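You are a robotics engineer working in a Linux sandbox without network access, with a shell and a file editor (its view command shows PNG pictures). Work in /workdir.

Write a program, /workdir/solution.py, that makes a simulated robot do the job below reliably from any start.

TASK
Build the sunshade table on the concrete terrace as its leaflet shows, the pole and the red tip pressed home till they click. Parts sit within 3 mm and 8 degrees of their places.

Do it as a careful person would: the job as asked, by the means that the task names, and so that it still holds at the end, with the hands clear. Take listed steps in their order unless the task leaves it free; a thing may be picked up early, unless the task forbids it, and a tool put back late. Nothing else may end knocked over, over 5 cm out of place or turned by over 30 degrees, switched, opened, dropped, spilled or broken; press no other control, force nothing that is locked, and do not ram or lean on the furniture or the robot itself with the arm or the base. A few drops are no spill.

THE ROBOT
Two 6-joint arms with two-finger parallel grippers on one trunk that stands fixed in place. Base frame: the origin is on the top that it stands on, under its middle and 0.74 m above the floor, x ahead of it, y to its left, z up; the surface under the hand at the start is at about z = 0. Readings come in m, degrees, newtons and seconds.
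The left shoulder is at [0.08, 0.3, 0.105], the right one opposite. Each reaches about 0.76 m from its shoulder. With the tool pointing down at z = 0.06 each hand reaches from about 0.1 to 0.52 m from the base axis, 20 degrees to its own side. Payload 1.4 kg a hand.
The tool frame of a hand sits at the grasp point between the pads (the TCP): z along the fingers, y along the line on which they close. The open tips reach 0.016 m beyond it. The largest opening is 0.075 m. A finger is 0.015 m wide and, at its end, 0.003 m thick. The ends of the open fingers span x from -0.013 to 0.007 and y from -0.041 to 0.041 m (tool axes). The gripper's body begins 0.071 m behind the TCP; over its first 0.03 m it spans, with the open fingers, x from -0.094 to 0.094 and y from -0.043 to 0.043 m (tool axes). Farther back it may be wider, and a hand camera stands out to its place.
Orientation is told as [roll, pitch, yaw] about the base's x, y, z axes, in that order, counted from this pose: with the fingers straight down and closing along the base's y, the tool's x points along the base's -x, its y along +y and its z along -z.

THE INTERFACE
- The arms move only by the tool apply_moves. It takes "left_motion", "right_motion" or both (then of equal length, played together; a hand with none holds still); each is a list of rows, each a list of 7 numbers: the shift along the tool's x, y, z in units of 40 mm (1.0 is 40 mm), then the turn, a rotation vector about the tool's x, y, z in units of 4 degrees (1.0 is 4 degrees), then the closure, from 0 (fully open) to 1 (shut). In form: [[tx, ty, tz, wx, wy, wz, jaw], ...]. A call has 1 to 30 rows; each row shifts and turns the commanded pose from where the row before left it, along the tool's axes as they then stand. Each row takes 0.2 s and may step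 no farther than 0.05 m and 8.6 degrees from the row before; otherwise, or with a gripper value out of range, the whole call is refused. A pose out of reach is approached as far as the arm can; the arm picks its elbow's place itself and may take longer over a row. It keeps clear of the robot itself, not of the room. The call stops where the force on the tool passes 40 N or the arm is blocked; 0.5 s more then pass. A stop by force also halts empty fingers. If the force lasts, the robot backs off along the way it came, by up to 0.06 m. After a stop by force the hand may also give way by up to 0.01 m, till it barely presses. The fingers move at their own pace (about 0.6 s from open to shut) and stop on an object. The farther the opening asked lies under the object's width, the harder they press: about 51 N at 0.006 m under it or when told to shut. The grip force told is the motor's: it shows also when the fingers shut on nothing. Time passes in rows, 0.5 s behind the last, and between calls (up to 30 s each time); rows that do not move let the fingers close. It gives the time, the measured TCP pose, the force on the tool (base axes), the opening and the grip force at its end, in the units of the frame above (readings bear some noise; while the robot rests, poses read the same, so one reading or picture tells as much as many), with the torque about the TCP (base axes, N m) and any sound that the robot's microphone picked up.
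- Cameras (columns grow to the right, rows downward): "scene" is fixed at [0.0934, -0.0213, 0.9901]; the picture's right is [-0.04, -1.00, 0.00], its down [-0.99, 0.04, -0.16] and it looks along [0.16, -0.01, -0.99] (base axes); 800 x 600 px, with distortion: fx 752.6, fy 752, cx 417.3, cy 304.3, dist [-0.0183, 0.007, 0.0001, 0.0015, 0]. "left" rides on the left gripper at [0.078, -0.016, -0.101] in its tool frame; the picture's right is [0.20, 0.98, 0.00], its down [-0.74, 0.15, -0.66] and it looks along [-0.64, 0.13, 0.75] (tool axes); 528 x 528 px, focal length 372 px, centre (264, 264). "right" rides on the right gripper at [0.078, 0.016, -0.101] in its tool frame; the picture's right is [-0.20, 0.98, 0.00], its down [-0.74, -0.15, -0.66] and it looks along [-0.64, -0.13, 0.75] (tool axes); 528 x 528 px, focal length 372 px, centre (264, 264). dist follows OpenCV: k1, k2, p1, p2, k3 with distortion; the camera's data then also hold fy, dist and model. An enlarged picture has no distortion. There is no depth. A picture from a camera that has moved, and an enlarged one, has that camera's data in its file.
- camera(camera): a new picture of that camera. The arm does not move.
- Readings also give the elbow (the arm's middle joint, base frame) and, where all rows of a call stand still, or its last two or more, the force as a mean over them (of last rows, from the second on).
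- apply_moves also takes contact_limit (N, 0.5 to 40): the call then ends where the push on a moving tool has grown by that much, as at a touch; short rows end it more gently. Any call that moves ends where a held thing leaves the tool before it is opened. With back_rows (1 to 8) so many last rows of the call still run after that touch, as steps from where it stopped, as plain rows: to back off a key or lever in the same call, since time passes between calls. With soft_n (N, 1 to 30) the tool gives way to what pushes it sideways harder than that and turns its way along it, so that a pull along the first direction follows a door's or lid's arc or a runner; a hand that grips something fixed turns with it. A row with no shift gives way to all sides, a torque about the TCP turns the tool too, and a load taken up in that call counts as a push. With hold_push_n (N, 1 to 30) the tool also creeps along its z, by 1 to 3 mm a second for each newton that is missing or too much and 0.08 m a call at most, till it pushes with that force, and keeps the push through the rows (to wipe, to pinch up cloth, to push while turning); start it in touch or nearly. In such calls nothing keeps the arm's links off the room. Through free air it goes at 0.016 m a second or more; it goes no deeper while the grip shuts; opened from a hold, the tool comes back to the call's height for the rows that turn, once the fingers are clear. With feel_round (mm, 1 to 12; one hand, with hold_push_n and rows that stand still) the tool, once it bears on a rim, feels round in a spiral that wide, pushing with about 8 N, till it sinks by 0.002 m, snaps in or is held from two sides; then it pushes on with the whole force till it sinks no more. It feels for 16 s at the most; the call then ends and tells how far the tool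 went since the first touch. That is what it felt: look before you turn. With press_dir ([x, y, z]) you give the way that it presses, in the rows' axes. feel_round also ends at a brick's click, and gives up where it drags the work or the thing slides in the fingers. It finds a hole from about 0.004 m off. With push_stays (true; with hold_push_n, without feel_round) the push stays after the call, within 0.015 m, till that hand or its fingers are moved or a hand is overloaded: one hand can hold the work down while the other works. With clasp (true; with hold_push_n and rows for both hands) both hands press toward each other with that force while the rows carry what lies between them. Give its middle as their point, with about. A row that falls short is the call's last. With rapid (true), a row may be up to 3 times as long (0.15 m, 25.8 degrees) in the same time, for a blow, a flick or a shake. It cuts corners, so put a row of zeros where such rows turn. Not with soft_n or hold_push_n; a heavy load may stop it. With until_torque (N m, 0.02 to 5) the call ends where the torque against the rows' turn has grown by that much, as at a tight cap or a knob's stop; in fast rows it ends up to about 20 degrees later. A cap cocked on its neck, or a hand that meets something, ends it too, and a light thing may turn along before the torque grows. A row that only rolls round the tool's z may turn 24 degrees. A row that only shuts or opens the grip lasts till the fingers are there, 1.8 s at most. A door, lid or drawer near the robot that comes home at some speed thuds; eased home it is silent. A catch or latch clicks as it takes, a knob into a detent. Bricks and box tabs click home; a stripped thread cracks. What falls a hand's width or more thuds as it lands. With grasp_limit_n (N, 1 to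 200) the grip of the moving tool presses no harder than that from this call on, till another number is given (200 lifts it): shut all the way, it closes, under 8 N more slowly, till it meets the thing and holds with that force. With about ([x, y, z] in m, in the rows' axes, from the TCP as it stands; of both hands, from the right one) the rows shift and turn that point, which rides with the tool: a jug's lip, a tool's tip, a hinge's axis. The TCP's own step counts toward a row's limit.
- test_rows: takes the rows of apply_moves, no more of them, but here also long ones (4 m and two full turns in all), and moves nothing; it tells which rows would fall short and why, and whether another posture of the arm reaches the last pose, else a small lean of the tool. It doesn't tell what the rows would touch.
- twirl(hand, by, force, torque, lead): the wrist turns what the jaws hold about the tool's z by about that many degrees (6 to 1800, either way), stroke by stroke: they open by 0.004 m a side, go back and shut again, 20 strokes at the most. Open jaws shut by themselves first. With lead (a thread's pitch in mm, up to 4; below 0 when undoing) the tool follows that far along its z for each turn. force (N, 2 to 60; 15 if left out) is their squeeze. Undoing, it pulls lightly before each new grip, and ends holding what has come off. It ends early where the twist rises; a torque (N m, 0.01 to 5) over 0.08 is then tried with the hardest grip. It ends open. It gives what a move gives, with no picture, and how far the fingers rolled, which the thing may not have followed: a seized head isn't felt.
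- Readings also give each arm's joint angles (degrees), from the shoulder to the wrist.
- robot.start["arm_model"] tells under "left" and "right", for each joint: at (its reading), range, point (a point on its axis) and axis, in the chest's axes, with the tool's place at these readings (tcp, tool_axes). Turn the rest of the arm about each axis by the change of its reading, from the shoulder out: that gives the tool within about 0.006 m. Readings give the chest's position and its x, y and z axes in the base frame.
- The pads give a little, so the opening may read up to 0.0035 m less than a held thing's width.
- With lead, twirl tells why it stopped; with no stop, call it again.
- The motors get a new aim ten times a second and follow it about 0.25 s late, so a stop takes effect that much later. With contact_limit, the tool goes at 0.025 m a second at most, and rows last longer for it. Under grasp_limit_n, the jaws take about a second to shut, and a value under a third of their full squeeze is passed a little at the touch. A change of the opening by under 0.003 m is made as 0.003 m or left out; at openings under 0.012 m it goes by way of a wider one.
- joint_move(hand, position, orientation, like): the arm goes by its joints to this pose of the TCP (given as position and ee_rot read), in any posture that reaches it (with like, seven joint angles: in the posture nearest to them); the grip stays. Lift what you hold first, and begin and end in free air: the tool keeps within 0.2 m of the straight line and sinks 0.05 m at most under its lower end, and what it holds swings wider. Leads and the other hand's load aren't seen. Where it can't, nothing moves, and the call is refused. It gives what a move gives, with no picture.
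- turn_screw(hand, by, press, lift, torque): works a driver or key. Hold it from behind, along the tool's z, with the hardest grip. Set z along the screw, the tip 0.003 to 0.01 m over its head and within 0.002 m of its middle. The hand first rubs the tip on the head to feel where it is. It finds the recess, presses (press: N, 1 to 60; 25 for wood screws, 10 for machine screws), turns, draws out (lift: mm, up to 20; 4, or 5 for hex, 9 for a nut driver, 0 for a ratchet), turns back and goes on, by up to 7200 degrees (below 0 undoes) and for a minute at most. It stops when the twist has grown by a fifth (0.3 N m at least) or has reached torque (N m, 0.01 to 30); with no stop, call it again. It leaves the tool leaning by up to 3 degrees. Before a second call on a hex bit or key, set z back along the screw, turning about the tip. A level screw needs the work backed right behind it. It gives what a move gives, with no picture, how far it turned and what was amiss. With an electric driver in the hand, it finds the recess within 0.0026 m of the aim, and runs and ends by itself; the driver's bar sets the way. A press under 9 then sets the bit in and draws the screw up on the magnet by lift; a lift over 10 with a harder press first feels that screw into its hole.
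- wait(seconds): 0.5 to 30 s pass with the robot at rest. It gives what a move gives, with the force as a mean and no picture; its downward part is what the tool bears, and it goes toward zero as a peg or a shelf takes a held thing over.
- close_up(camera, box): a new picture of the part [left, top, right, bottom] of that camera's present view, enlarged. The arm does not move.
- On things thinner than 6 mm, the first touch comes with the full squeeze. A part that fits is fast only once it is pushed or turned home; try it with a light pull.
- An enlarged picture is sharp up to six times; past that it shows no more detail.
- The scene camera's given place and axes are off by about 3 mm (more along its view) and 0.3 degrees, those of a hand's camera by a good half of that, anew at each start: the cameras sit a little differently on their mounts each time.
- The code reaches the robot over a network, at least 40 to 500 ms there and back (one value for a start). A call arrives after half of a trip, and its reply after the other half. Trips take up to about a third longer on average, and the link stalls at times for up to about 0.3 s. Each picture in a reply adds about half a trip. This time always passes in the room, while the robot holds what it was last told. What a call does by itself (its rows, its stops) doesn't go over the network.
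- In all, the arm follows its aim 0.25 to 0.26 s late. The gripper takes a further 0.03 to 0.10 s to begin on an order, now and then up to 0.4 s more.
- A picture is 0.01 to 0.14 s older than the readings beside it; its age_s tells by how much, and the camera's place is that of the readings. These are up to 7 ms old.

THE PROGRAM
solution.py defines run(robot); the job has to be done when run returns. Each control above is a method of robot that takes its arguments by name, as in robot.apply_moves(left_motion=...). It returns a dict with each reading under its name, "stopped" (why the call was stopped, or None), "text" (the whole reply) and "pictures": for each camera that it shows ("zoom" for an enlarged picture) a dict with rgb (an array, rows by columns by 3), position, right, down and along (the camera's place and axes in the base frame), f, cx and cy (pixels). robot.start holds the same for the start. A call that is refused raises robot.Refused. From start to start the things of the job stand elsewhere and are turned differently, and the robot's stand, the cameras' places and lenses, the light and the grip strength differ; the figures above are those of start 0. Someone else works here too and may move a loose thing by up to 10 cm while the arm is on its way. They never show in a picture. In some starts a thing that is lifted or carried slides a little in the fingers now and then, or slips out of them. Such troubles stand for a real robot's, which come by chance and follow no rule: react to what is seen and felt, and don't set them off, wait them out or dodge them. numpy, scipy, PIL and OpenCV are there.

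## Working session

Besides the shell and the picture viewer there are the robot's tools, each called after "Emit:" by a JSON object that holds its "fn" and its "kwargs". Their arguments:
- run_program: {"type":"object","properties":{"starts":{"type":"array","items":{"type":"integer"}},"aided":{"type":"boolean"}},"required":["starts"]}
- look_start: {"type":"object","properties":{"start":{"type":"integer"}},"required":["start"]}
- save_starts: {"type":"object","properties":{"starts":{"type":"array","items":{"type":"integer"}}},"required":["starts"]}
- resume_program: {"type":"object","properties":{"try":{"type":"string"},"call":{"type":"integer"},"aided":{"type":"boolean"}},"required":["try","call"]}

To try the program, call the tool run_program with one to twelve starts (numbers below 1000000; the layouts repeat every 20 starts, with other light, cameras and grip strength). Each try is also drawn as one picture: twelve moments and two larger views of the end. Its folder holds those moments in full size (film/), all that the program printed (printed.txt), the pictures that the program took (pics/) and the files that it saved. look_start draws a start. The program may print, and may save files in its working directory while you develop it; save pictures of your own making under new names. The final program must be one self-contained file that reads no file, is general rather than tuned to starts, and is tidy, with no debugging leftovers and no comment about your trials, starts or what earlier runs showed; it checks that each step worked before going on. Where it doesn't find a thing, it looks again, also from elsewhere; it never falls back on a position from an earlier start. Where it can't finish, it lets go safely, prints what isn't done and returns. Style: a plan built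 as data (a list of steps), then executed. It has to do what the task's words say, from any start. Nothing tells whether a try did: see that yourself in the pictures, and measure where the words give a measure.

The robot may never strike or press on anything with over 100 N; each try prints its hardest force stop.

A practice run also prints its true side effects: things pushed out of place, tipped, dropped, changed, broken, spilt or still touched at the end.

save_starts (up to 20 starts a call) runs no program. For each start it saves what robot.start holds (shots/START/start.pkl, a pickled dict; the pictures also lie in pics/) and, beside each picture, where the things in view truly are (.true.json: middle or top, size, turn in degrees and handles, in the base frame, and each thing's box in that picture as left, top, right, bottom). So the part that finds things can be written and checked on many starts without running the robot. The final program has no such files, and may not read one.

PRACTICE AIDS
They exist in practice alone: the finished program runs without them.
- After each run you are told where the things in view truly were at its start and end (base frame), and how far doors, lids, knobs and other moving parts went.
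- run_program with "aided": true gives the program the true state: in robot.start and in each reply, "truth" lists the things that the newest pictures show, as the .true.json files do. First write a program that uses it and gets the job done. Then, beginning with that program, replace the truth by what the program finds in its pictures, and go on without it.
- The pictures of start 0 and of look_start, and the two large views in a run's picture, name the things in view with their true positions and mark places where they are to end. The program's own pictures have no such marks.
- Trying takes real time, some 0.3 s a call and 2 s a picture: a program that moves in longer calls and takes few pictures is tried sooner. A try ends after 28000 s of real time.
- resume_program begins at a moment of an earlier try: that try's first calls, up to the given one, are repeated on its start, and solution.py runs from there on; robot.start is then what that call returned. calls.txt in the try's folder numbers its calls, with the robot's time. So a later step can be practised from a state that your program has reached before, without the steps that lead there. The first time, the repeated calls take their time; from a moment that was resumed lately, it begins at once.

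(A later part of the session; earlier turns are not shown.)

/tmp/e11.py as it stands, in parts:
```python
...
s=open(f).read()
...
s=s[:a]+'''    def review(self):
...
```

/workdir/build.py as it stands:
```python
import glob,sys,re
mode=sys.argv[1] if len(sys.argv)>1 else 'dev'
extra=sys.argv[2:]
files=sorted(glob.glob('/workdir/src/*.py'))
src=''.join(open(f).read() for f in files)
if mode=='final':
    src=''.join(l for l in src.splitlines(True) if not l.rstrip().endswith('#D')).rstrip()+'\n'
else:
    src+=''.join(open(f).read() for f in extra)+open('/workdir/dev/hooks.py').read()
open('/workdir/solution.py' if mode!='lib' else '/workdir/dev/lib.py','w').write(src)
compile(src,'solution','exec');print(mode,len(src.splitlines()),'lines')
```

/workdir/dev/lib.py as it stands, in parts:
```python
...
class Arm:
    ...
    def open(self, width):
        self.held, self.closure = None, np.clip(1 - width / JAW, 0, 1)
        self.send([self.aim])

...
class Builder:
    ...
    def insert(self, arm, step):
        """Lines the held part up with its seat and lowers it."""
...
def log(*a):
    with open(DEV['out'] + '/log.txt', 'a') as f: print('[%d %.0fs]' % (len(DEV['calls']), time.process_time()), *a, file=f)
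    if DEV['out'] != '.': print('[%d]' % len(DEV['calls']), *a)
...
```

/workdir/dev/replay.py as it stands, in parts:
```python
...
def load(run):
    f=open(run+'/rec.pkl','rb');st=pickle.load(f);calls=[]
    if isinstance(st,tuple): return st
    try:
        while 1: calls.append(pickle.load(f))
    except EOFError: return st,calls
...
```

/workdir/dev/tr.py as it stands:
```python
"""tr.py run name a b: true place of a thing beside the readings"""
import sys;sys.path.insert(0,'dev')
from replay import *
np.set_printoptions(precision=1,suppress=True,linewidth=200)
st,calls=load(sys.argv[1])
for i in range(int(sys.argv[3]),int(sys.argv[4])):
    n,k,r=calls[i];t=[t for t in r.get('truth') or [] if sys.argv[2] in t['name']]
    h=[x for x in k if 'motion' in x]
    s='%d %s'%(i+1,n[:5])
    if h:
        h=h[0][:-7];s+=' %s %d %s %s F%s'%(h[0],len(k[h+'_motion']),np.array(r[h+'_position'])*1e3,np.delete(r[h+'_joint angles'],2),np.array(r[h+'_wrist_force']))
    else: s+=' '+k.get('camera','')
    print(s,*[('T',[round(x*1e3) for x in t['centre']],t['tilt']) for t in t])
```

View /workdir/view/a.png

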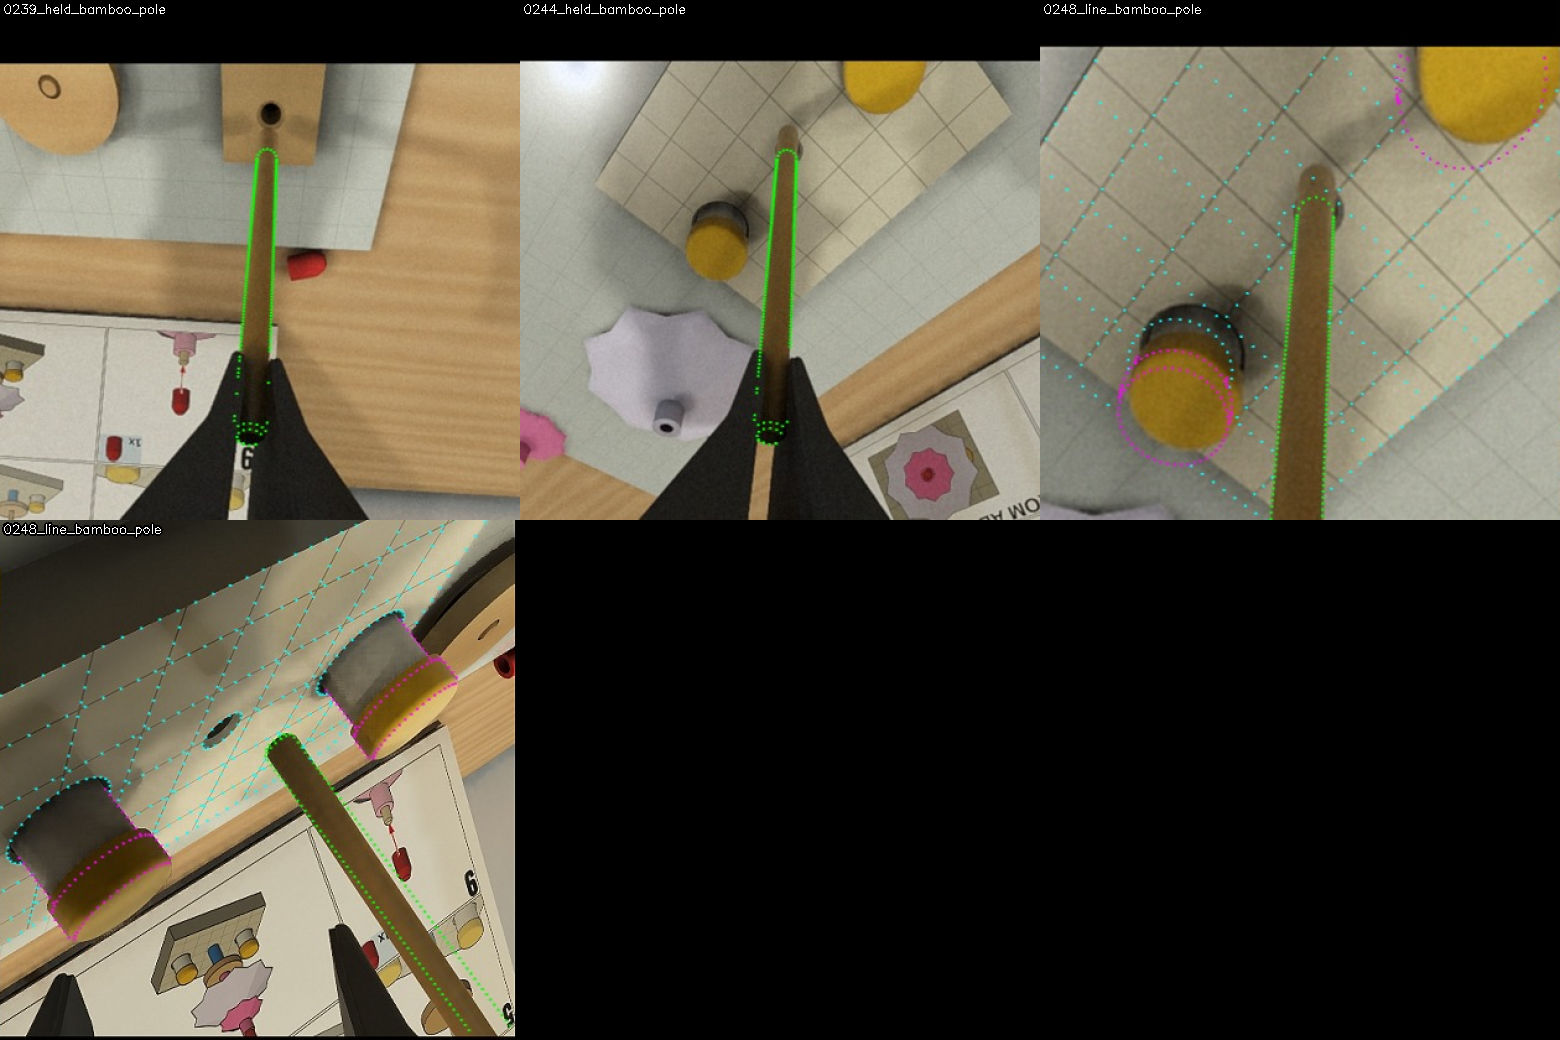

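```bash
cd /workdir; (python3 dev/snapshot.py runs/021_start6 runs/021_start18 runs/021_start14 runs/021_start5 runs/021_start8 runs/021_start12 > /tmp/a.txt 2>&1 &); (python3 dev/snapshot.py runs/021_start15 runs/021_start17 runs/021_start2 runs/021_start1 runs/021_start19 runs/021_start0 > /tmp/b.txt 2>&1 &)
cat > dev/en.py <<'EOF'
import sys,re,numpy as np
from collections import defaultdict
D=defaultdict(list)
for run in sys.argv[1:]:
    L=open(run+'/log.txt').read().splitlines();w=0
    for i,l in enumerate(L):
        if '=====' in l: step=l.split('===== ')[1].strip()
        if 'line up' in l: lu=l;w=0
        if 'wriggled' in l: w+=1
        if 'entered' in l:
            sup=re.findall(r'\[(\d+), (\d+)\]',lu);s=L[i-1].split()
            D[step].append('%s:%s w%d m%s%s'%(run.split('start')[1],','.join(a for a,b in sup[1:]),w,s[-3][1:] ,'!' if 'TROUBLE' in L[i+1] else ''))
for k,v in D.items(): print(k,'\n   ',' | '.join(v))
EOF
python3 dev/en.py runs/021_start*
```

```text
stool into the left well 
    0:83 w0 m.81 | 1:85 w0 m.83 | 12:74 w0 m.73 | 14:73 w0 m.90 | 15:84 w0 m.85 | 17:93 w0 m.81 | 18:61 w0 m.69 | 19:84 w0 m.70 | 2:78 w0 m.74 | 5:75 w0 m.70 | 6:84 w0 m.80 | 8:53 w0 m.86
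stool into the right well 
    0:65 w0 m.68 | 1:86 w0 m.55 | 12:80 w0 m.89 | 14:87 w0 m.81 | 15:76,95,73 w0 m.93 | 17:46,45,60 w0 m.77 | 18:84 w0 m.68 | 19:77 w0 m.83 | 2:91 w0 m.84 | 5:65 w0 m.65 | 6:93 w0 m.88 | 8:92 w0 m.76
pole into the terrace 
    0:59,67,92 w0 m.00 | 1:100 w0 m.99 | 12:55,49,43 w0 m.30 | 14:88 w0 m.00 | 15:100 w0 m.00 | 17:91 w0 m.00 | 18:100 w0 m.00 | 19:100 w0 m.00 | 2:64 w0 m.00 | 5:31,89 w0 m.00! | 5:100,100 w0 m.00 | 6:50 w3 m.30 | 8:65 w0 m.00
short sleeve onto the pole 
    0:93 w0 m.91 | 1:88 w0 m.96 | 12:95 w0 m.95 | 14:92 w0 m.92 | 15:96 w0 m.94 | 17:96 w1 m.90 | 18:89 w0 m.92 | 19:91 w0 m.91 | 2:92 w0 m.94 | 5:92 w0 m.90 | 8:82 w0 m.87
table top onto the pole 
    0:33,18,97,90 w0 m.99 | 1:92 w0 m.97 | 12:96 w0 m.99 | 14:53,100 w0 m.00 | 17:92,95 w1 m.85 | 18:99,89 w0 m.97 | 19:90,100 w0 m.99 | 2:100,87 w0 m.94 | 5:98 w0 m.94 | 8:96,100 w0 m.00
long sleeve onto the pole 
    0:88,91,95 w0 m.85 | 1:95 w0 m.90 | 12:100 w0 m.95 | 14:98 w0 m.94 | 17:69 w0 m.79 | 18:97,97 w0 m.97 | 19:98 w0 m.91 | 2:99 w0 m.95 | 5:95 w0 m.93 | 8:97 w0 m.87
large canopy onto the pole 
    0:90,72 w0 m.76 | 1:79,89 w0 m.77 | 12:84,94 w0 m.95 | 14:83,91 w2 m.33 | 14:53,88 w0 m.67 | 17:74,72 w0 m.80 | 18:89,73 w0 m.70 | 19:85,91 w0 m.80 | 2:79,92 w0 m.73 | 5:80,73 w2 m.65 | 8:75,91 w1 m.88
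small canopy onto the pole 
    1:93,94 w0 m.87 | 12:88 w0 m.82 | 14:92,82 w0 m.84 | 17:82 w0 m.83 | 18:87,81 w0 m.80 | 19:92,90 w0 m.88 | 2:79,73 w0 m.69 | 5:89,78 w0 m.81 | 8:88,87 w0 m.82
red tip onto the pole 
    1:73 w1 m.76 | 12:49 w0 m.64 | 14:75 w1 m.73 | 18:67 w0 m.82! | 18:52 w2 m.58! | 18:76 w0 m.67! | 18:39,38,30,61 w0 m.49 | 18:80 w0 m.76! | 18:79 w0 m.72 | 19:73 w0 m.74 | 2:48,93 w1 m.91 | 5:88,84 w0 m.79 | 8:77 w1 m.81
```

```bash
cd /workdir; grep -n -A200 "===== red tip" runs/021_start18/log.txt | grep -v "support\|review\|via" | cut -c1-200 | head -80
```

```text
197:[672 168s] ===== red tip onto the pole
202-[679 170s] terrace [-0.  0.  0.] 0.0 deg 0.97 248
203-[679 171s] plan red tip left 36.8
207-[682 185s]   relook [-1.   0.3 -0.3]
209-[688 185s]   gripped left width 13.3 of 14.0 left 0.4
211-[695 186s]   in hand [-0.5  0.5  0.9] [-0.   0.1 -0.1] width 13.3
213-[697 186s]   in hand [-0.4  0.1  0.6] [-0.  -0.  -0.1] width 13.3
214-[713 187s] terrace [-0. -0.  0.] -0.0 deg 0.97 247
215-[713 187s] gone red tip 0.11 0.49 57
217-[714 189s]   at red tip [-46.9 261.3  13. ] tilt 89.3 err [ 0.1  0.3 -0. ] true tilt 90
218-[714 190s] plan red tip left 21.0
219-[717 200s]   relook [-3.1  0.5  0. ]
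221-[727 200s]   gripped left width 13.5 of 14.0 left -0.2
223-[734 200s]   in hand [-0.3  0.5 -0.2] [-0.1  2.1  0.1] width 13.5
225-[738 202s]   in hand [-0.   0.   0.1] [-0.   1.9  0.1] width 13.5
226-[741 203s]   line up [-0.5 -0.6 12.5] tilt [-0.1  0.8] drift [-0.2  0.1 -1.2] ways [-163.  -117.9] [[78, 68], [67, 87]]
227-[756 203s]   measured [ 0.4 -0.3  7. ] tilt [-0.2 -1.6] turn -0.0
229-[756 203s]   entered, left 2.4
230-[756 203s] TROUBLE the red tip has not found its way in
231:[766 203s] ===== red tip onto the pole
232-[770 204s] terrace [ 0.1 -0.1  0. ] 0.0 deg 0.97 249
235-[774 205s]   in hand [-2.6  0.4  1.5] [ 0.2 16.9 -0.2] width 13.5
236-[777 206s]   line up [-1.7  0.6 13.4] tilt [16.5  3.2] drift [-1.1 -0.   0.3] ways [-163.6 -111.1] [[66, 60], [52, 84]]
237-[805 206s]   wriggled from 8.4 to [ 1.2  3.8 -7.9]
238-[827 206s]   wriggled from 6.2 to [-0.5 -1.9 -3.3]
239-[834 207s]   measured [-2.5 -2.2 -1.9] tilt [ 0.5 -1. ] turn 0.1
241-[834 207s]   entered, left 2.7
242-[834 207s] TROUBLE the red tip has not found its way in
243:[847 207s] ===== red tip onto the pole
246-[849 209s]   in hand [0.1 0.9 4.3] [ -0.  -19.3   0.1] width 13.5
251-[874 211s] terrace [ 1.3 -0.2  0. ] 0.1 deg 0.97 248
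252-[874 212s] plan red tip left 29.3
253-[878 223s]   relook [ 1.5 -0.6  0. ]
255-[887 223s]   gripped left width 13.5 of 14.0 left 0.4
257-[894 223s]   in hand [-0.2  0.1 -1.3] [ 0.   1.4 -0.1] width 13.5
259-[898 224s]   in hand [-0.2 -0.   0. ] [ 0.  -2.3 -0.1] width 13.5
260-[901 227s]   line up [-1.  -1.2 12. ] tilt [1.1 1. ] drift [ 0.5 -0.4 -0.4] ways [ 67.  164.2] [[87, 91], [76, 89]]
261-[931 228s]   measured [-0.   0.   7.4] tilt [-0.3 -0.5] turn 0.0
263-[931 228s]   entered, left 2.2
264-[931 228s] TROUBLE the red tip has not found its way in
265:[941 228s] ===== red tip onto the pole
266-[945 229s] terrace [-0.1 -0.   0. ] 0.0 deg 0.97 249
268-[951 229s]   in hand [0.5 0.  0.2] [ -0.3 -12.8   0.5] width 13.5
269-[953 233s]   line up [-2.6 -3.7 12.7] tilt [ 5.3 11.7] drift [ 0.1 -1.2  0.1] ways [67.2] [[80, 84], [42, 84]]
270-[956 234s]   line up [-1.8 -1.4 12.6] tilt [ 4.7 12.2] drift [ 0.9  1.2 -0. ] ways [67.3] [[77, 81], [5, 0], [27, 80]]
271-[959 235s]   line up [-2.2 -2.5 14.5] tilt [ 4.6 11.9] drift [0.5 0.2 1.9] ways [] [[76, 48], [0, 100], [36, 71], [38, 90]]
272-[963 236s]   line up [-2.3 -2.5 13.1] tilt [ 3.4 11.6] drift [ 0.6  0.5 -0.1] ways [ 67.3 -88.8] [[80, 81], [39, 64], [38, 74], [30, 81], [61, 86]]
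273-[998 237s]   measured [ 0.3 -1.   4.4] tilt [-0.7 -0.5] turn -0.0
275-[998 237s]   entered, left 1.0
276-[1012 237s]   lowered, left 1.0 drop 0 lever 117
277-[1021 243s]   measured [ 0.9  3.  -1.8] tilt [0.1 0.1] turn 0.0
279-[1025 246s]   measured [ 0.8  2.8 -1.6] tilt [-0.   0.3] turn 0.0
281-[1028 249s]   measured [ 2.   2.  -8.7] tilt [0.2 0.5] turn 0.0
283-[1033 250s] terrace [0.1 0.6 0. ] -0.0 deg 0.97 250
285-[1034 252s]   at red tip [-169.1 -118.5    7. ] tilt 91.3 err [0.  0.3 0. ] true tilt 90
286-[1034 252s] TROUBLE the red tip is not seen at its seat
287:[1036 252s] ===== red tip onto the pole
292-[1040 254s] terrace [0. 0. 0.] 0.0 deg 0.98 248
293-[1040 255s] plan red tip left 46.3
294-[1045 272s]   relook [-1.7 -2.1  0.3]
296-[1056 272s]   gripped left width 13.1 of 14.0 left -0.6
298-[1072 273s]   in hand [ 0.3  0.6 -0.2] [0.  0.9 0. ] width 13.1
300-[1077 274s]   in hand [ 0.   0.  -0.1] [-0.   0.5 -0.1] width 13.1
301-[1080 277s]   line up [ 1.2  0.7 13.7] tilt [0.2 0.2] drift [0.7 0.3 0.2] ways [ 46.8 159.8] [[89, 78], [80, 81]]
302-[1113 277s]   measured [-0.1 -0.3  7.5] tilt [-1.1  0.9] turn -0.2
304-[1113 277s]   entered, left 1.7
305-[1113 277s] TROUBLE the red tip has not found its way in
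306:[1121 278s] ===== red tip onto the pole
307-[1125 279s] terrace [ 0.1 -0.2  0. ] 0.0 deg 1.00 249
309-[1130 280s]   in hand [ 0. -0.  0.] [0.  1.1 0.1] width 13.1
310-[1132 283s]   line up [ 1.6  0.4 12.6] tilt [0.7 0.7] drift [1.4 0.6 0.2] ways [ 46.1 156.8] [[93, 68], [79, 86]]
311-[1169 283s]   measured [ 0.  -0.   6.6] tilt [-0.6  0. ] turn 0.0
313-[1169 283s]   entered, left 0.8
314-[1178 283s]   lowered, left 1.2 drop 0 lever 170
315-[1186 289s]   measured [ 0.1 -0.   4.7] tilt [-0.6 -0.2] turn -0.0
317-[1193 291s]   relook [-0.8 -0.4 -0.1]
319-[1199 291s]   gripped right width 13.5 of 14.0 left 0.0
320-[1199 291s]   lever 36
321-[1204 291s] TEXT ['heard: snap'] None
322-[1213 291s]   TRUE red tip [  0.   0. 158.] {'yaw': 121.0, 'tilt': 1} terrace [331. -81.  15.] {'yaw': -90.0, 'tilt': 0}
```

```bash
cd /workdir; t(){ awk -F'[][]' -v a=$2 -v b=$3 '$2>=a && $2<=b' runs/$1/trace.txt | cut -c1-110; }; t 021_start18 741 766; python3 dev/tr.py runs/021_start18 "sunshade tip" 745 768 | cut -c1-200
```

```text
[742] glide [ 0.2  0.5 -6.2] [0.6 0.4 0.1] [-0.5 -0.1  0.1]
[743] glide [-0.1  0.7  0.8] [0.2 0.2 0.1] [ 0.8  1.3 -0.1]
[743] glide [-0.1  0.7 -9.9] [0.2 0.2 0.1] [ 0.8  1.3 -0.1]
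[744] glide [  0.1   0.7 -10. ] [0.2 0.2 0.1] [-0.2 -0.4 -0.6]
[745] glide [-0.1  0.5 -8.5] [0.2 0.2 0.1] [ 0.3 -0.1 -0.1]
[746] glide [-0.1 -0.  -4.6] [-0.2  0.2  0.1] [ 0.4 -0.7  1.4]
[747] glide [-0.2 -0.2 -4.2] [-0.1  0.3  0. ] [-0.3 -2.   2.9]
[748] glide [-0.5 -0.2 -3. ] [-0.1  0.4  0.1] [-1.2 -2.3  3.5]
[749] glide [-0.9 -0.5 -2.9] [ 0.3  0.7 -0. ] [-0.6 -1.8  4.2]
[750] glide [-0.2 -0.3 -2.6] [ 0.2  0.7 -0. ] [-0.7  1.9  0.9]
[751] glide [-0.  -0.3 -2.6] [0.3 0.6 0.1] [0.8 0.7 0.9]
[752] glide [-0.3 -0.3 -2.6] [ 0.2  0.7 -0. ] [-0.1  0.6  2.1]
[753] glide [-0.5 -0.3 -2.4] [ 0.2  0.8 -0. ] [-0.9  0.   3.8]
[754] relax [-1.3 -0.4  2.2] [ 0.  -0.1  0.1] [318.2 -85.3 169.3]
[757] glide [ 0.  0. 18.] [ 0. -0. -0.] [0.2 1.5 1. ]
[758] glide [ 1.2 -0.6 15.5] [-0.8 -0.7  0.1] [0.2 2.  0.1]
[759] glide [ 1.4  1.4 15.8] [-0.3 -0.8  0.1] [ 0.6 -1.1  0.8]
[760] glide [ 0.9  1.3 15.9] [-0.4 -0.7  0.1] [1.3 0.  2.1]
[761] glide [ 0.9  1.3 15.8] [-0.3 -0.7  0.2] [ 0.3 -1.   2.2]
[762] glide [ 1.5 -0.3 11.4] [-0.6 -0.8  0.3] [ 0.1  2.1 -1.3]
[763] glide [1.  0.8 9.9] [-0.2 -0.6  0.3] [ 0.1 -1.2  0.7]
[764] glide [1.  0.3 1.3] [ 0.1 -0.5  0.2] [0.5 2.1 0.1]
[765] glide [ 0.8  0.8 -2.4] [ 0.5 -0.3  0.3] [-0.1  1.8 -0.2]
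746 apply l 1 [321.8 -82.3 177.4] [ 69.6  33.9  57.5  74.2 144.7  69.9] F[ 0.4 -0.7  1.4] ('T', [329, -81, 167], 2)
747 apply l 1 [321.6 -82.3 177. ] [ 69.6  33.7  57.9  73.9 144.7  69.9] F[-0.3 -2.   2.9] ('T', [329, -81, 166], 2)
748 apply l 1 [322.1 -82.2 175.8] [ 69.6  33.6  58.2  73.6 144.8  69.9] F[-1.2 -2.3  3.5] ('T', [329, -81, 166], 2)
749 apply l 1 [322.2 -81.9 175.6] [ 69.6  33.   59.4  72.5 144.9  69.9] F[-0.6 -1.8  4.2] ('T', [329, -81, 165], 2)
750 apply l 1 [321.2 -82.4 175.3] [ 69.7  33.1  59.4  72.6 145.   69.9] F[-0.7  1.9  0.9] ('T', [329, -81, 165], 2)
751 apply l 1 [321.4 -82.1 175.3] [ 69.7  33.1  59.3  72.6 145.   69.9] F[0.8 0.7 0.9] ('T', [329, -80, 165], 2)
752 apply l 1 [321.5 -82.2 175.3] [ 69.6  33.1  59.4  72.6 145.   69.9] F[-0.1  0.6  2.1] ('T', [329, -81, 165], 2)
753 apply l 1 [321.5 -82.3 175.1] [ 69.7  33.   59.5  72.4 145.1  69.9] F[-0.9  0.   3.8] ('T', [329, -81, 165], 2)
754 apply l 4 [321.5 -82.3 175. ] [ 69.7  33.1  59.5  72.4 145.1  69.9] F[-1.3 -0.4  2.2] ('T', [329, -81, 165], 2)
755 apply l 1 [320.6 -83.  174.9] [ 69.8  33.1  59.5  72.5 145.1  70. ] F[0.6 0.6 1.8] ('T', [329, -81, 165], 2)
756 close right ('T', [329, -81, 165], 2)
757 apply l 3 [320.6 -83.  175. ] [ 69.8  33.1  59.5  72.5 145.1  70. ] F[0.2 1.5 1. ] ('T', [329, -81, 165], 2)
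758 apply l 2 [319.7 -82.5 177.6] [ 69.8  34.1  57.1  74.9 144.7  70. ] F[0.2 2.  0.1] ('T', [327, -80, 167], 2)
759 apply l 1 [319.6 -84.4 177.3] [ 69.8  34.1  56.9  74.5 144.4  69.9] F[ 0.6 -1.1  0.8] ('T', [328, -83, 167], 5)
760 apply l 1 [320.5 -84.  177.2] [ 69.7  34.1  57.1  74.4 144.5  69.8] F[1.3 0.  2.1] ('T', [328, -83, 167], 5)
761 apply l 1 [320.7 -83.8 177.3] [ 69.7  34.   57.2  74.3 144.5  69.8] F[ 0.3 -1.   2.2] ('T', [328, -82, 167], 5)
762 apply l 2 [319.8 -82.4 181.7] [ 69.8  34.1  56.1  75.6 144.5  69.8] F[ 0.1  2.1 -1.3] ('T', [327, -81, 171], 5)
763 apply l 1 [320.5 -83.2 183.2] [ 69.7  34.   55.9  75.4 144.5  69.7] F[ 0.1 -1.2  0.7] ('T', [328, -82, 173], 5)
764 apply l 1 [320.9 -82.3 191.8] [ 69.6  34.1  53.7  77.  144.5  69.6] F[0.5 2.1 0.1] ('T', [327, -81, 182], 5)
765 apply l 1 [321.4 -82.5 195.4] [ 69.6  34.1  52.9  77.4 144.5  69.6] F[-0.1  1.8 -0.2] ('T', [328, -82, 185], 5)
766 apply r 3 [ 296.9 -188.8  198.4] [ -8.3 -17.3 120.   57.3  21.5 -41.6] F[ 0.3 -0.4  0.7] ('T', [328, -82, 185], 5)
767 apply l 30 [360.8 603.6 115. ] [-43.5  31.5  65.9  68.   97.    9.2] F[ 0.6  0.3 -0.2] ('T', [363, 609, 104], 34)
768 apply l 5 [273.7 666.3 109.2] [-59.7  30.9  68.   66.7  90.3   0.1] F[2.2 2.4 0.2] ('T', [278, 672, 98], 35)
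```

```bash
cd /workdir; t(){ awk -F'[][]' -v a=$2 -v b=$3 '$2>=a && $2<=b' runs/$1/trace.txt | cut -c1-110; }; t 021_start18 985 1020; python3 dev/tr.py runs/021_start18 "sunshade tip" 992 1018 | cut -c1-200; grep -n -A200 "===== red tip" runs/021_start14/log.txt | grep -v "support\|review\|via" | cut -c1-200 | head -50
```

```text
[985] glide [-0.2  0.9 -4.9] [0.8 0.1 0. ] [ 0.6 -0.5  2.2]
[986] glide [-0.3  0.9 -5. ] [0.8 0.1 0. ] [ 0.7 -1.5  1.6]
[987] glide [-0.2  0.5 -4.8] [ 0.7  0.1 -0. ] [-0.3 -3.   0.7]
[988] glide [-0.3  0.6 -4.8] [ 0.7  0.1 -0. ] [ 0.4 -1.7  2.6]
[989] glide [-0.3  0.5 -3.8] [ 0.7  0.1 -0. ] [ 0.8 -2.6  3.6]
[990] glide [-0.1  0.5 -3.6] [ 0.6 -0.   0.1] [ 0.6 -2.1  2.3]
[991] glide [-0.2  0.5 -3.3] [0.7 0.  0.1] [ 0.5 -2.7  3.6]
[992] glide [ 0.1  0.6 -1.9] [0.8 0.  0.1] [ 1.4 -1.9  4.8]
[993] glide [ 0.   0.6 -1.8] [0.8 0.1 0. ] [ 1.9 -1.7  4. ]
[994] glide [-0.1  0.4 -1.5] [ 0.7  0.1 -0. ] [ 0.5 -1.9  3.8]
[995] glide [-0.1  0.4 -1.5] [0.7 0.1 0.1] [ 0.7 -1.8  4. ]
[996] glide [-0.1  0.3 -1. ] [0.8 0.2 0. ] [0.7 0.  4.2]
[1000] press 6 [335.1 -74.8 166.1] [-1.7 -1.7  4.5]
[1001] press 9 [335.2 -74.3 164.5] [-0.8 -1.7  9.3]
[1002] press 12 [335.3 -74.1 163.8] [ 0.2 -2.4 11.3]
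[1003] press 15 [334.8 -73.6 162.9] [-1.1 -1.  12.6]
[1004] press 18 [335.1 -73.5 162. ] [ 0.3 -2.3 15.6]
[1005] press 21 [334.8 -72.9 161.2] [-0.3 -1.  18.6]
[1006] press 24 [334.8 -72.5 160.1] [-0.7 -0.6 20.4]
[1007] relax [-0.1 -0.4 20.5] [-3.   1.2  0. ] [334.7 -72.6 160. ]
[1009] relax [ 0.5 -0.9  6.5] [-1.2  0.3  0.2] [335.  -75.6 164.3]
[1011] relax [0.1 0.  0. ] [-0.2  0.  -0.1] [334.8 -76.6 167.2]
[1013] relax [-1.3  1.2 -0.2] [-0.1 -0.3 -0.2] [334.7 -76.7 169.6]
[1015] glide [ 0.  0. 24.] [ 0. -0. -0.] [ 1.1 -0.8  0.4]
[1016] glide [ 2.2 -2.   7.8] [0. 0. 0.] [-1.8  0.6 -1.1]
[1017] glide [ 0.5 -0.4  5.4] [ 0.  0. -0.] [-1.2  1.4 -0.4]
[1018] glide [ 0.3 -0.3  0.8] [-0. -0. -0.] [-2.1  0.6 -0.3]
993 apply l 1 [338.9 -73.8 167.8] [ 39.5  36.2  55.4  76.6  35.5 -74.9] F[ 1.9 -1.7  4. ] ('T', [330, -82, 164], 12)
994 apply l 1 [338.9 -73.7 167.5] [ 39.5  36.1  55.6  76.5  35.5 -74.9] F[ 0.5 -1.9  3.8] ('T', [330, -82, 164], 11)
995 apply l 1 [338.9 -73.8 167.5] [ 39.5  36.1  55.6  76.5  35.5 -74.9] F[ 0.7 -1.8  4. ] ('T', [330, -82, 164], 11)
996 apply l 1 [338.9 -73.6 167. ] [ 39.5  35.9  56.1  76.1  35.5 -74.9] F[0.7 0.  4.2] ('T', [330, -82, 164], 11)
997 close right ('T', [330, -82, 164], 11)
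998 close right ('T', [330, -82, 164], 11)
999 apply l 1 [339.  -73.6 167.2] [ 39.5  35.9  56.2  76.   35.5 -74.9] F[ 1.  -0.7  4.1] ('T', [330, -82, 164], 11)
1000 apply l 3 [339.5 -73.1 166.1] [ 39.5  36.   56.1  76.1  35.8 -75. ] F[-1.7 -1.7  4.5] ('T', [330, -82, 164], 12)
1001 apply l 4 [339.4 -72.8 164.5] [ 39.5  35.8  56.6  75.8  35.9 -74.9] F[-0.8 -1.7  9.3] ('T', [330, -82, 163], 12)
1002 apply l 4 [339.4 -72.7 163.8] [ 39.5  35.8  56.7  75.7  36.  -74.9] F[ 0.2 -2.4 11.3] ('T', [330, -82, 163], 12)
1003 apply l 4 [339.1 -72.  162.9] [ 39.5  36.   56.7  76.   36.1 -75. ] F[-1.1 -1.  12.6] ('T', [330, -82, 162], 12)
1004 apply l 4 [339.3 -72.  162. ] [ 39.5  36.   56.7  76.   36.2 -75. ] F[ 0.3 -2.3 15.6] ('T', [330, -82, 162], 12)
1005 apply l 4 [338.9 -71.5 161.3] [ 39.6  36.2  56.6  76.2  36.3 -74.9] F[-0.3 -1.  18.6] ('T', [330, -82, 162], 12)
1006 apply l 4 [338.9 -71.  160.2] [ 39.6  36.4  56.4  76.5  36.4 -75. ] F[-0.7 -0.6 20.4] ('T', [330, -82, 161], 12)
1007 apply l 4 [338.9 -71.  160.1] [ 39.6  36.4  56.4  76.5  36.4 -75. ] F[-0.1 -0.4 20.5] ('T', [330, -82, 161], 12)
1008 apply l 5 [339.2 -74.1 164.2] [ 39.5  36.1  56.4  75.9  35.4 -75.2] F[-0.5  1.   5.2] ('T', [330, -82, 161], 11)
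1009 apply l 4 [339.3 -74.  164.3] [ 39.5  36.1  56.4  75.9  35.4 -75.2] F[ 0.5 -0.9  6.5] ('T', [330, -82, 161], 11)
1010 apply l 2 [339.  -75.1 167.3] [ 39.5  36.1  56.1  76.   34.8 -75.5] F[ 0.6 -0.2 -0.2] ('T', [330, -82, 163], 11)
1011 apply l 4 [339.2 -75.  167.2] [ 39.4  36.1  56.1  76.   34.8 -75.5] F[0.1 0.  0. ] ('T', [330, -82, 163], 11)
1012 apply l 1 [338.7 -75.3 169.6] [ 39.5  36.1  55.6  76.3  34.8 -75.5] F[-0.8  0.1  0.8] ('T', [330, -82, 165], 11)
1013 apply l 4 [339.1 -75.1 169.6] [ 39.4  36.1  55.6  76.3  34.8 -75.5] F[-1.3  1.2 -0.2] ('T', [330, -82, 165], 11)
1014 apply l 1 [338.  -74.7 169.6] [ 39.5  36.   55.7  76.4  34.8 -75.5] F[0.5 1.8 0.3] ('T', [330, -82, 166], 11)
1015 apply l 1 [338.2 -74.6 169.8] [ 39.5  35.9  55.8  76.4  34.8 -75.5] F[ 1.1 -0.8  0.4] ('T', [165, -202, 7], 90)
1016 apply l 2 [336.2 -72.4 186. ] [ 39.4  36.2  51.6  80.3  34.8 -75.6] F[-1.8  0.6 -1.1] ('T', [162, -199, 7], 90)
1017 apply l 1 [337.3 -74.3 188.4] [ 39.5  37.1  49.4  81.4  34.8 -75.5] F[-1.2  1.4 -0.4] ('T', [162, -199, 7], 90)
1018 apply l 1 [337.8 -74.2 193. ] [ 39.5  37.9  47.   83.2  34.8 -75.6] F[-2.1  0.6 -0.3] ('T', [162, -199, 7], 90)
217:[835 179s] ===== red tip onto the pole
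222-[842 182s] terrace [-0.  0.  0.] 0.0 deg 1.00 246
223-[842 183s] plan red tip left 27.5
225-[847 195s]   relook [-3.3  0.   0. ]
227-[857 195s]   gripped left width 13.3 of 14.0 left -0.2
229-[863 195s]   in hand [-0.1 -0.3 -0.2] [ 0.  -0.2  0. ] width 13.3
231-[866 196s]   in hand [-0. -0. -0.] [-0.1  0.3 -0.1] width 13.3
232-[892 196s] terrace [-0.  -0.1  0. ] 0.0 deg 1.00 248
233-[892 198s] plan red tip right 3.5
234-[897 198s]   relook [4.3 2.3 0.7]
236-[906 198s]   gripped right width 13.0 of 14.0 left -0.3
238-[913 198s]   in hand [-1.2 -1.1 -2.3] [-0.2  0.2  0.1] width 13.0
240-[917 199s]   in hand [ 1.3 -0.3  1. ] [  0.1 -15.5  -0. ] width 13.0
241-[921 202s]   line up [ 0.4 -3.4 11.2] tilt [ -2.2 -15.8] drift [-1.  -2.8  0.6] ways [-107.7] [[80, 55], [44, 81]]
242-[923 203s]   line up [ 0.3 -3.8 11.5] tilt [ -1.4 -15.6] drift [-1.1 -3.   0.7] ways [-107.7  137.8] [[84, 54], [49, 79], [43, 87]]
243-[924 203s] TEXT ['right hand out of reach, approached as far as the arm can: row 4 (row 4: joint 4 at its end (1 is at the shoulder); short by 0.002 m and 3.0 degrees)'] None
244-[924 203s] TROUBLE the right arm was stopped: out of reach
245:[926 203s] ===== red tip onto the pole
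246-[930 203s] terrace [0. 0. 0.] 0.0 deg 1.00 248
247-[930 203s] TROUBLE the red tip sits badly in the fingers
248:[932 203s] ===== red tip onto the pole
250-[935 204s]   in hand [ 0.6 -0.3  0.5] [ 0.8 -7.1 -0.1] width 13.0
255-[963 206s] terrace [ 0. -0.  0.] 0.0 deg 1.00 248
256-[963 206s] gone red tip 0.14 0.32 82
258-[964 208s]   at red tip [ -71.  -167.6   16.5] tilt 0.3 err [ 0.1  0.4 -0.5] true tilt 0
259-[964 209s] plan red tip right 5.4
260-[967 209s]   relook [ 1.2 -0.3 -0.3]
262-[971 209s]   gripped right width 13.3 of 14.0 left -0.4
264-[978 210s]   in hand [-0.1 -0.9 -0.5] [ 0.1 -4.9 -0. ] width 13.2
266-[980 211s]   in hand [ 1.5 -1.3  0.7] [ -0.3 -13.3   0.1] width 13.2
267-[984 213s]   line up [ 0.5 -1.5 12.4] tilt [-13.1  -1.4] drift [-1.2  0.5  1. ] ways [-180.    72.6] [[70, 88], [50, 76]]
268-[985 213s] TEXT ['right hand out of reach, approached as far as the arm can: row 3 (row 3: joint 4 at its end (1 is at the shoulder); short by 0.002 m and 4.0 degrees)'] None
269-[985 213s] TROUBLE the right arm was stopped: out of reach
270-[988 213s] TEXT ['right hand out of reach, approached as far as the arm can: row 1 (row 1: joint 4 at its end (1 is at the shoulder); short by 0.004 m and 0.0 degrees)'] None
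271-[991 213s] TEXT ['heard: thud'] None
272-[992 213s] TEXT ['right hand out of reach, approached as far as the arm can: row 1 (row 1: joint 4 at its end (1 is at the shoulder); short by 0.009 m and 0.0 degrees)'] None
273:[992 213s] ===== red tip onto the pole
274-[995 222s]   measured [-0.2 -2.7 25.5] tilt [ 0.8 -5. ] turn -0.2
276-[998 224s]   measured [ 1.7 -1.2 17. ] tilt [ 1.  -5.3] turn -0.2
278-[1001 227s]   measured [-2.3 -3.2 12.5] tilt [ 0.9 -5.3] turn -0.2
280-[1006 227s] terrace [-0.  0.  0.] -0.0 deg 1.00 247
282-[1007 230s]   at red tip [-180.5    8.9    7. ] tilt 89.8 err [-0.5 -0.2  0. ] true tilt 90
283-[1007 230s] TROUBLE the red tip is not seen at its seat
284:[1009 230s] ===== red tip onto the pole
289-[1013 232s] terrace [-0. -0.  0.] -0.0 deg 1.00 248
290-[1013 233s] plan red tip left 51.0
296-[1016 250s]   relook [ 1.3  1.2 -0.1]
298-[1024 250s]   gripped right width 13.0 of 14.0 left -0.5
300-[1029 250s]   in hand [-0.9 -0.7 -1.1] [-0.   6.3  0.3] width 13.0
302-[1032 252s]   in hand [ 0.1 -0.2  1. ] [ 0.1 -6.2 -0.5] width 13.0
```

```bash
cd /workdir; grep -n -B8 -A12 "left the tool" runs/021_start15/log.txt | cut -c1-200 | head -40; grep -n -B6 "TEXT.*left the tool" runs/021_start5/log.txt | cut -c1-200 | head -40; grep -l "left the tool" runs/*/log.txt; grep -c thud runs/02*/log.txt | grep -v ":0"
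```

```text
131-[426 119s] ===== table top onto the pole
132-[432 120s] terrace [-0.  0.  0.] -0.0 deg 0.99 406
133-[432 123s] plan round table top left 4.9
134-[436 123s]   relook [ 1.4 -0.1 -0.1]
135-[436 123s]   support round table top 1.00 1.00 66
136-[442 123s]   gripped left width 55.2 of 55.6 left -1.2
137-[448 123s]   support round table top 1.00 0.96 64
138-[448 123s]   in hand [-0.2 -0.4 -0.4] [-0.  -1.5 -0. ] width 55.2
139:[450 125s] TEXT ['stopped in row 13 (left hand): the held thing left the tool; the commanded pose is now the measured one'] stopped in row 13 (left hand): the held thing left the tool; the command
140:[450 125s] TROUBLE the left arm was stopped: stopped in row 13 (left hand): the held thing left the tool; the commanded pose is now the measured one
141-[453 125s] ===== table top onto the pole
142-[458 125s] terrace [-0.1  0.   0. ] 0.0 deg 0.99 406
143-[459 126s]   support round table top 0.26 0.96 101
144-[460 126s]   support round table top 0.29 0.00 76
145-[461 127s]   support round table top 0.22 0.00 69
146-[461 127s]   MISSING round table top
147-[464 127s] terrace [-0. -0.  0.] -0.0 deg 0.98 406
148-[465 127s]   support round table top 0.25 0.96 101
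149-[466 128s]   support round table top 0.29 0.00 72
150-[467 128s]   support round table top 0.20 0.00 66
151-[467 128s]   MISSING round table top
152-[470 129s] terrace [0. 0. 0.] 0.0 deg 0.98 406
65-[102 73s]   via [ 334.1 -331.9   11.8] [-0.8  0.6  0.1] right 11.4, onward 9.7
66-[107 74s]   relook [-0.3  0.   0.3]
67-[107 74s]   support stool 0.82 0.78 117
68-[111 74s]   gripped right width 26.9 of 28.0 left -1.0
69-[115 75s]   support stool 0.84 0.76 114
70-[115 75s]   in hand [ 1.3  0.1 -0.9] [-0.8 -2.   1.4] width 26.9
71:[116 91s] TEXT ['stopped in row 6 (right hand): the held thing left the tool; the commanded pose is now the measured one'] stopped in row 6 (right hand): the held thing left the tool; the commanded
runs/018_start8/log.txt
runs/020_start6/log.txt
runs/021_start15/log.txt
runs/021_start5/log.txt
runs/021_start14/log.txt:1
```

```bash
cd /workdir; python3 dev/tr.py runs/021_start15 "table top" 440 454 | cut -c1-200; python3 dev/tr.py runs/021_start5 "stool" 109 120 | cut -c1-220; for r in 018_start8 020_start6; do grep -B4 "TEXT.*left the tool" runs/$r/log.txt | cut -c1-160; done; python3 - <<'EOF'
import sys;sys.path.insert(0,'dev')
from replay import *
st,calls=load('runs/021_start15')
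for i in range(440,451):
    n,k,r=calls[i];print(i+1,n,r.get('t'),r.get('left_grip_width'),r.get('left_grasp_force'))
print(calls[449][2]['text'])
EOF
```

```text
441 apply l 2 [379.4 123.   30.4] [  9.6  18.  117.2  38.9  59.8 100.2] F[ 1.1  0.1 -0.2] ('T', [380, 120, 15], 0)
442 apply l 1 [379.  123.5  28.3] [  9.6  18.  117.8  38.   59.8 100.2] F[ 1.4  0.3 -0.4] ('T', [380, 120, 15], 0)
443 apply l 2 [378.7 123.9  30.5] [  9.5  17.7 117.6  38.7  59.8 100.2] F[ 1.6 -1.  -1.8] ('T', [379, 120, 16], 0)
444 apply l 2 [375.4 124.2  39.1] [  9.5  16.8 116.4  42.   59.8 100.2] F[-0.2 -0.6 -1.7] ('T', [375, 121, 25], 1)
445 apply l 1 [378.1 123.3  41.7] [  9.6  16.8 115.8  42.1  59.8 100.3] F[ 0.4  0.  -0.2] ('T', [378, 120, 28], 1)
446 apply l 1 [379.1 123.2  44.1] [  9.6  16.8 115.2  42.8  59.8 100.3] F[-0.3 -0.2 -0.9] ('T', [379, 120, 30], 1)
447 apply l 1 [379.7 122.9  47.7] [  9.6  16.2 115.1  42.9  59.8 100.3] F[ 0.3 -0.1 -0.2] ('T', [380, 120, 34], 0)
448 close left ('T', [380, 120, 34], 0)
449 apply r 4 [-149.  -667.   110.4] [-119.9   29.2   70.5   64.8   89.4    0.3] F[ 0.3  1.2 -0.6] ('T', [380, 120, 34], 0)
450 apply l 30 [366.7 116.7  67.9] [ 21.7  16.1 100.3  54.4  82.9  56.6] F[ 0.4  0.4 -0.2] ('T', [372, 114, 21], 26)
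451 apply l 3 [366.7 116.9  68. ] [ 21.6  16.1 100.3  54.4  82.9  56.6] F[0.2 0.5 0.1] ('T', [372, 114, 21], 26)
452 apply l 1 [366.8 117.7  68.2] [ 21.5  16.1 100.3  54.4  82.9  56.6] F[-0.6  0.5  0.5] ('T', [372, 114, 21], 26)
453 apply r 3 [-148.9 -667.4  110.4] [-119.9   29.2   70.4   64.8   89.4    0.3] F[0.1 0.  0.6] ('T', [372, 114, 21], 26)
454 apply l 18 [200.1 414.3 199.3] [-39.7 -41.9 118.6  65.5  89.6   0.6] F[ 1.3 -0.1  0.1] ('T', [372, 114, 21], 26)
110 apply r 2 [ 214.1 -334.1   20.9] [-47.4  -5.7 143.3  53.3  67.4  40.3] F[-0.6 -0.3 -0.4] ('T', [185, -221, 13], 86) ('T', [222, -310, 13], 86)
111 apply r 1 [ 212.4 -333.1   19. ] [-47.3  -5.7 143.8  53.   67.6  40.1] F[-0.2  1.  -0.2] ('T', [185, -221, 13], 86) ('T', [220, -309, 13], 86)
112 apply r 1 [ 209.5 -330.1   24.8] [-47.3  -6.2 143.1  55.4  67.6  40.1] F[-0.2  0.2 -1.6] ('T', [185, -221, 13], 86) ('T', [217, -306, 19], 86)
113 apply r 1 [ 212.5 -333.    26.9] [-47.2  -6.5 142.4  55.4  67.7  40.2] F[-0.1  0.4  0.2] ('T', [185, -221, 13], 86) ('T', [220, -310, 21], 86)
114 apply r 1 [ 213.2 -333.4   36.1] [-47.1  -7.8 141.   58.   67.6  40.3] F[ 0.1 -0.3 -0.3] ('T', [185, -221, 13], 86) ('T', [220, -310, 30], 86)
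115 close right ('T', [185, -221, 13], 86) ('T', [220, -310, 30], 86)
116 apply r 30 [ 259.5 -285.8  109.6] [-36.9 -19.  137.2  63.   52.3  57.7] F[-0.5  1.  -0.4] ('T', [185, -221, 13], 86) ('T', [257, -302, 13], 86)
117 apply l 3 [194.7 411.5 196.2] [-39.6 -42.1 118.8  66.8  90.1   0.5] F[ 0.5 -0.2  0.5] ('T', [185, -221, 13], 86) ('T', [257, -302, 13], 86)
118 apply r 3 [ 259.8 -286.4  109.6] [-37.  -19.  137.1  63.   52.3  57.7] F[ 0.3 -0.6 -0.4] ('T', [185, -221, 13], 86) ('T', [257, -302, 13], 86)
119 apply r 1 [ 259.8 -286.3  109.6] [-37.  -19.  137.1  63.   52.3  57.7] F[ 0.2 -0.5  0.3] ('T', [185, -221, 13], 86) ('T', [257, -302, 13], 86)
120 apply r 30 [-118.4 -671.4  113.2] [-116.6   27.6   72.2   65.6   88.4    2.6] F[ 0.4  0.8 -0.4] ('T', [185, -221, 13], 86) ('T', [257, -302, 13], 86)
[668 144s]   support small canopy 0.65 0.92 138
[673 144s]   gripped right width 17.2 of 16.0 left -0.5
[679 144s]   support small canopy 0.87 0.82 134
[679 144s]   in hand [-0.1  0.   0.1] [ 1.2 -0.5  1. ] width 17.2
[680 145s] TEXT ['stopped in row 5 (right hand): the held thing left the tool; the commanded pose is now the measured one'] stopped in row 5 (right hand): the h
[334 117s] TROUBLE no free way for the right arm
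[335 117s] TEXT ["left joints allow a turn about the tool's z of: [140.0, -140.0]"] None
[336 117s] TEXT ["right joints allow a turn about the tool's z of: [110.0, 0.0]"] None
[337 117s] TEXT ["right joints allow a turn about the tool's z of: [110.0, 0.0]"] None
[338 117s] TEXT ["left joints allow a turn about the tool's z of: [170.0, -80.0]", 'stopped in row 17 (left hand): the held thing left the tool; the commanded p
441 apply_moves 747.4 0.0748 0.1
442 apply_moves 749.6 0.0552 16.9
443 apply_moves 750.6 0.0552 17.0
444 apply_moves 751.6 0.0552 16.9
445 apply_moves 752.4 0.0552 17.0
446 apply_moves 753.2 0.0552 17.4
447 apply_moves 754.0 0.0552 17.1
448 close_up None None None
449 apply_moves 755.8 0.0552 17.2
450 apply_moves 761.9 0.0256 0.1
451 apply_moves 763.1 0.005 0.2
t: 761.9
left_position: [0.3667, 0.1167, 0.0679]
left_ee_rot: [-11.5, 0.8, 34.3]
left_wrist_force: [0.4, 0.4, -0.2]
left_ft_torque: [0.05, 0.02, 0.0]
left_grip_width: 0.0256
left_grasp_force: 0.1
left_joint angles: [21.7, 16.1, 0.0, 100.3, 54.4, 82.9, 56.6]
left_elbow: [0.1471, 0.2659, 0.359]
right_position: [-0.1488, -0.6674, 0.1105]
right_ee_rot: [0.7, -15.6, -120.2]
right_wrist_force: [0.6, -0.7, 0.1]
right_ft_torque: [0.0, 0.01, 0.0]
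right_grip_width: 0.075
right_grasp_force: 0.0
right_joint angles: [-119.9, 29.2, 0.0, 70.5, 64.8, 89.4, 0.3]
right_elbow: [-0.014, -0.429, 0.3359]
left joints allow a turn about the tool's z of: [180.0, -60.0]
chest position: [0.0001, 0.0, 0.105]
chest axes: [[1.0, 0.0, 0.0], [0.0, 1.0, 0.0], [0.0, 0.0, 1.0]]
stopped in row 13 (left hand): the held thing left the tool; the commanded pose is now the measured one
```

```bash
cd /workdir; grep -n -A14 "===== red tip" runs/021_start17/log.txt | cut -c1-200 | sed -n 1,34p; ls runs/021_start17/snap | grep tip | head -3; python3 - <<'EOF'
import cv2,glob,numpy as np
a=cv2.imread(glob.glob('shots/17/pics/*scene*.png')[0]);b=cv2.imread(sorted(glob.glob('runs/021_start17/snap/*find_red_tip*'))[0])
cv2.imwrite('view/a.png',np.hstack([a,cv2.resize(b,(600,600))]))
EOF
```

```text
263:[886 224s] ===== red tip onto the pole
264-[890 227s]   review large canopy [-1.4  0.6 -1.1] turn 0.9
265-[890 227s]   support large canopy 1.00 0.92 123
266-[891 227s]   review small canopy [ 0.3 -0.1  0.5] turn 0.9
267-[891 227s]   support small canopy 0.68 0.99 131
268-[893 228s] terrace [-0.   0.1  0. ] -0.0 deg 1.00 234
269-[893 229s] plan red tip None inf
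270-[893 250s] plan red tip None inf
271-[893 287s] plan red tip None inf
272-[893 371s] TROUBLE no grasp reaches the red tip
273:[895 371s] ===== red tip onto the pole
274-[896 372s]   review large canopy [ 0.7 -1.   2.2] turn 0.9
275-[896 372s]   support large canopy 0.93 0.92 144
276-[897 373s]   review small canopy [ 0.4 -0.1  0.5] turn 0.9
277-[897 373s]   support small canopy 0.69 1.00 131
278-[899 373s] terrace [ 0. -0.  0.] 0.0 deg 0.99 236
279-[900 376s]   support red tip 0.58 1.00 78
280-[901 376s]   support red tip 0.63 1.00 78
281-[902 377s]   support red tip 0.63 1.00 78
282-[902 377s]   at red tip [-120.7  271.5    7. ] tilt 91.1 err [-1.8  0.6 -1. ] true tilt 103
283-[902 378s] plan red tip None inf
284-[902 398s] plan red tip None inf
285-[902 436s] plan red tip None inf
286-[902 520s] TROUBLE no grasp reaches the red tip
287:[904 520s] ===== red tip onto the pole
288-[905 521s]   review large canopy [ 0.1 -0.5  1.2] turn 0.9
289-[905 521s]   support large canopy 0.94 0.92 142
290-[906 522s]   review small canopy [ 0.4 -0.1  0.5] turn 0.9
291-[906 522s]   support small canopy 0.69 1.00 131
292-[908 522s] terrace [-0. -0.  0.] -0.0 deg 0.99 236
293-[909 524s]   support red tip 0.59 1.00 78
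294-[910 525s]   support red tip 0.64 1.00 78
295-[911 526s]   support red tip 0.64 1.00 78
296-[911 526s]   at red tip [-120.7  271.5    7. ] tilt 91.2 err [-1.8  0.6 -1. ] true tilt 103
0083_find_red_tip.jpg
0084_find_red_tip.jpg
0085_find_red_tip.jpg
```

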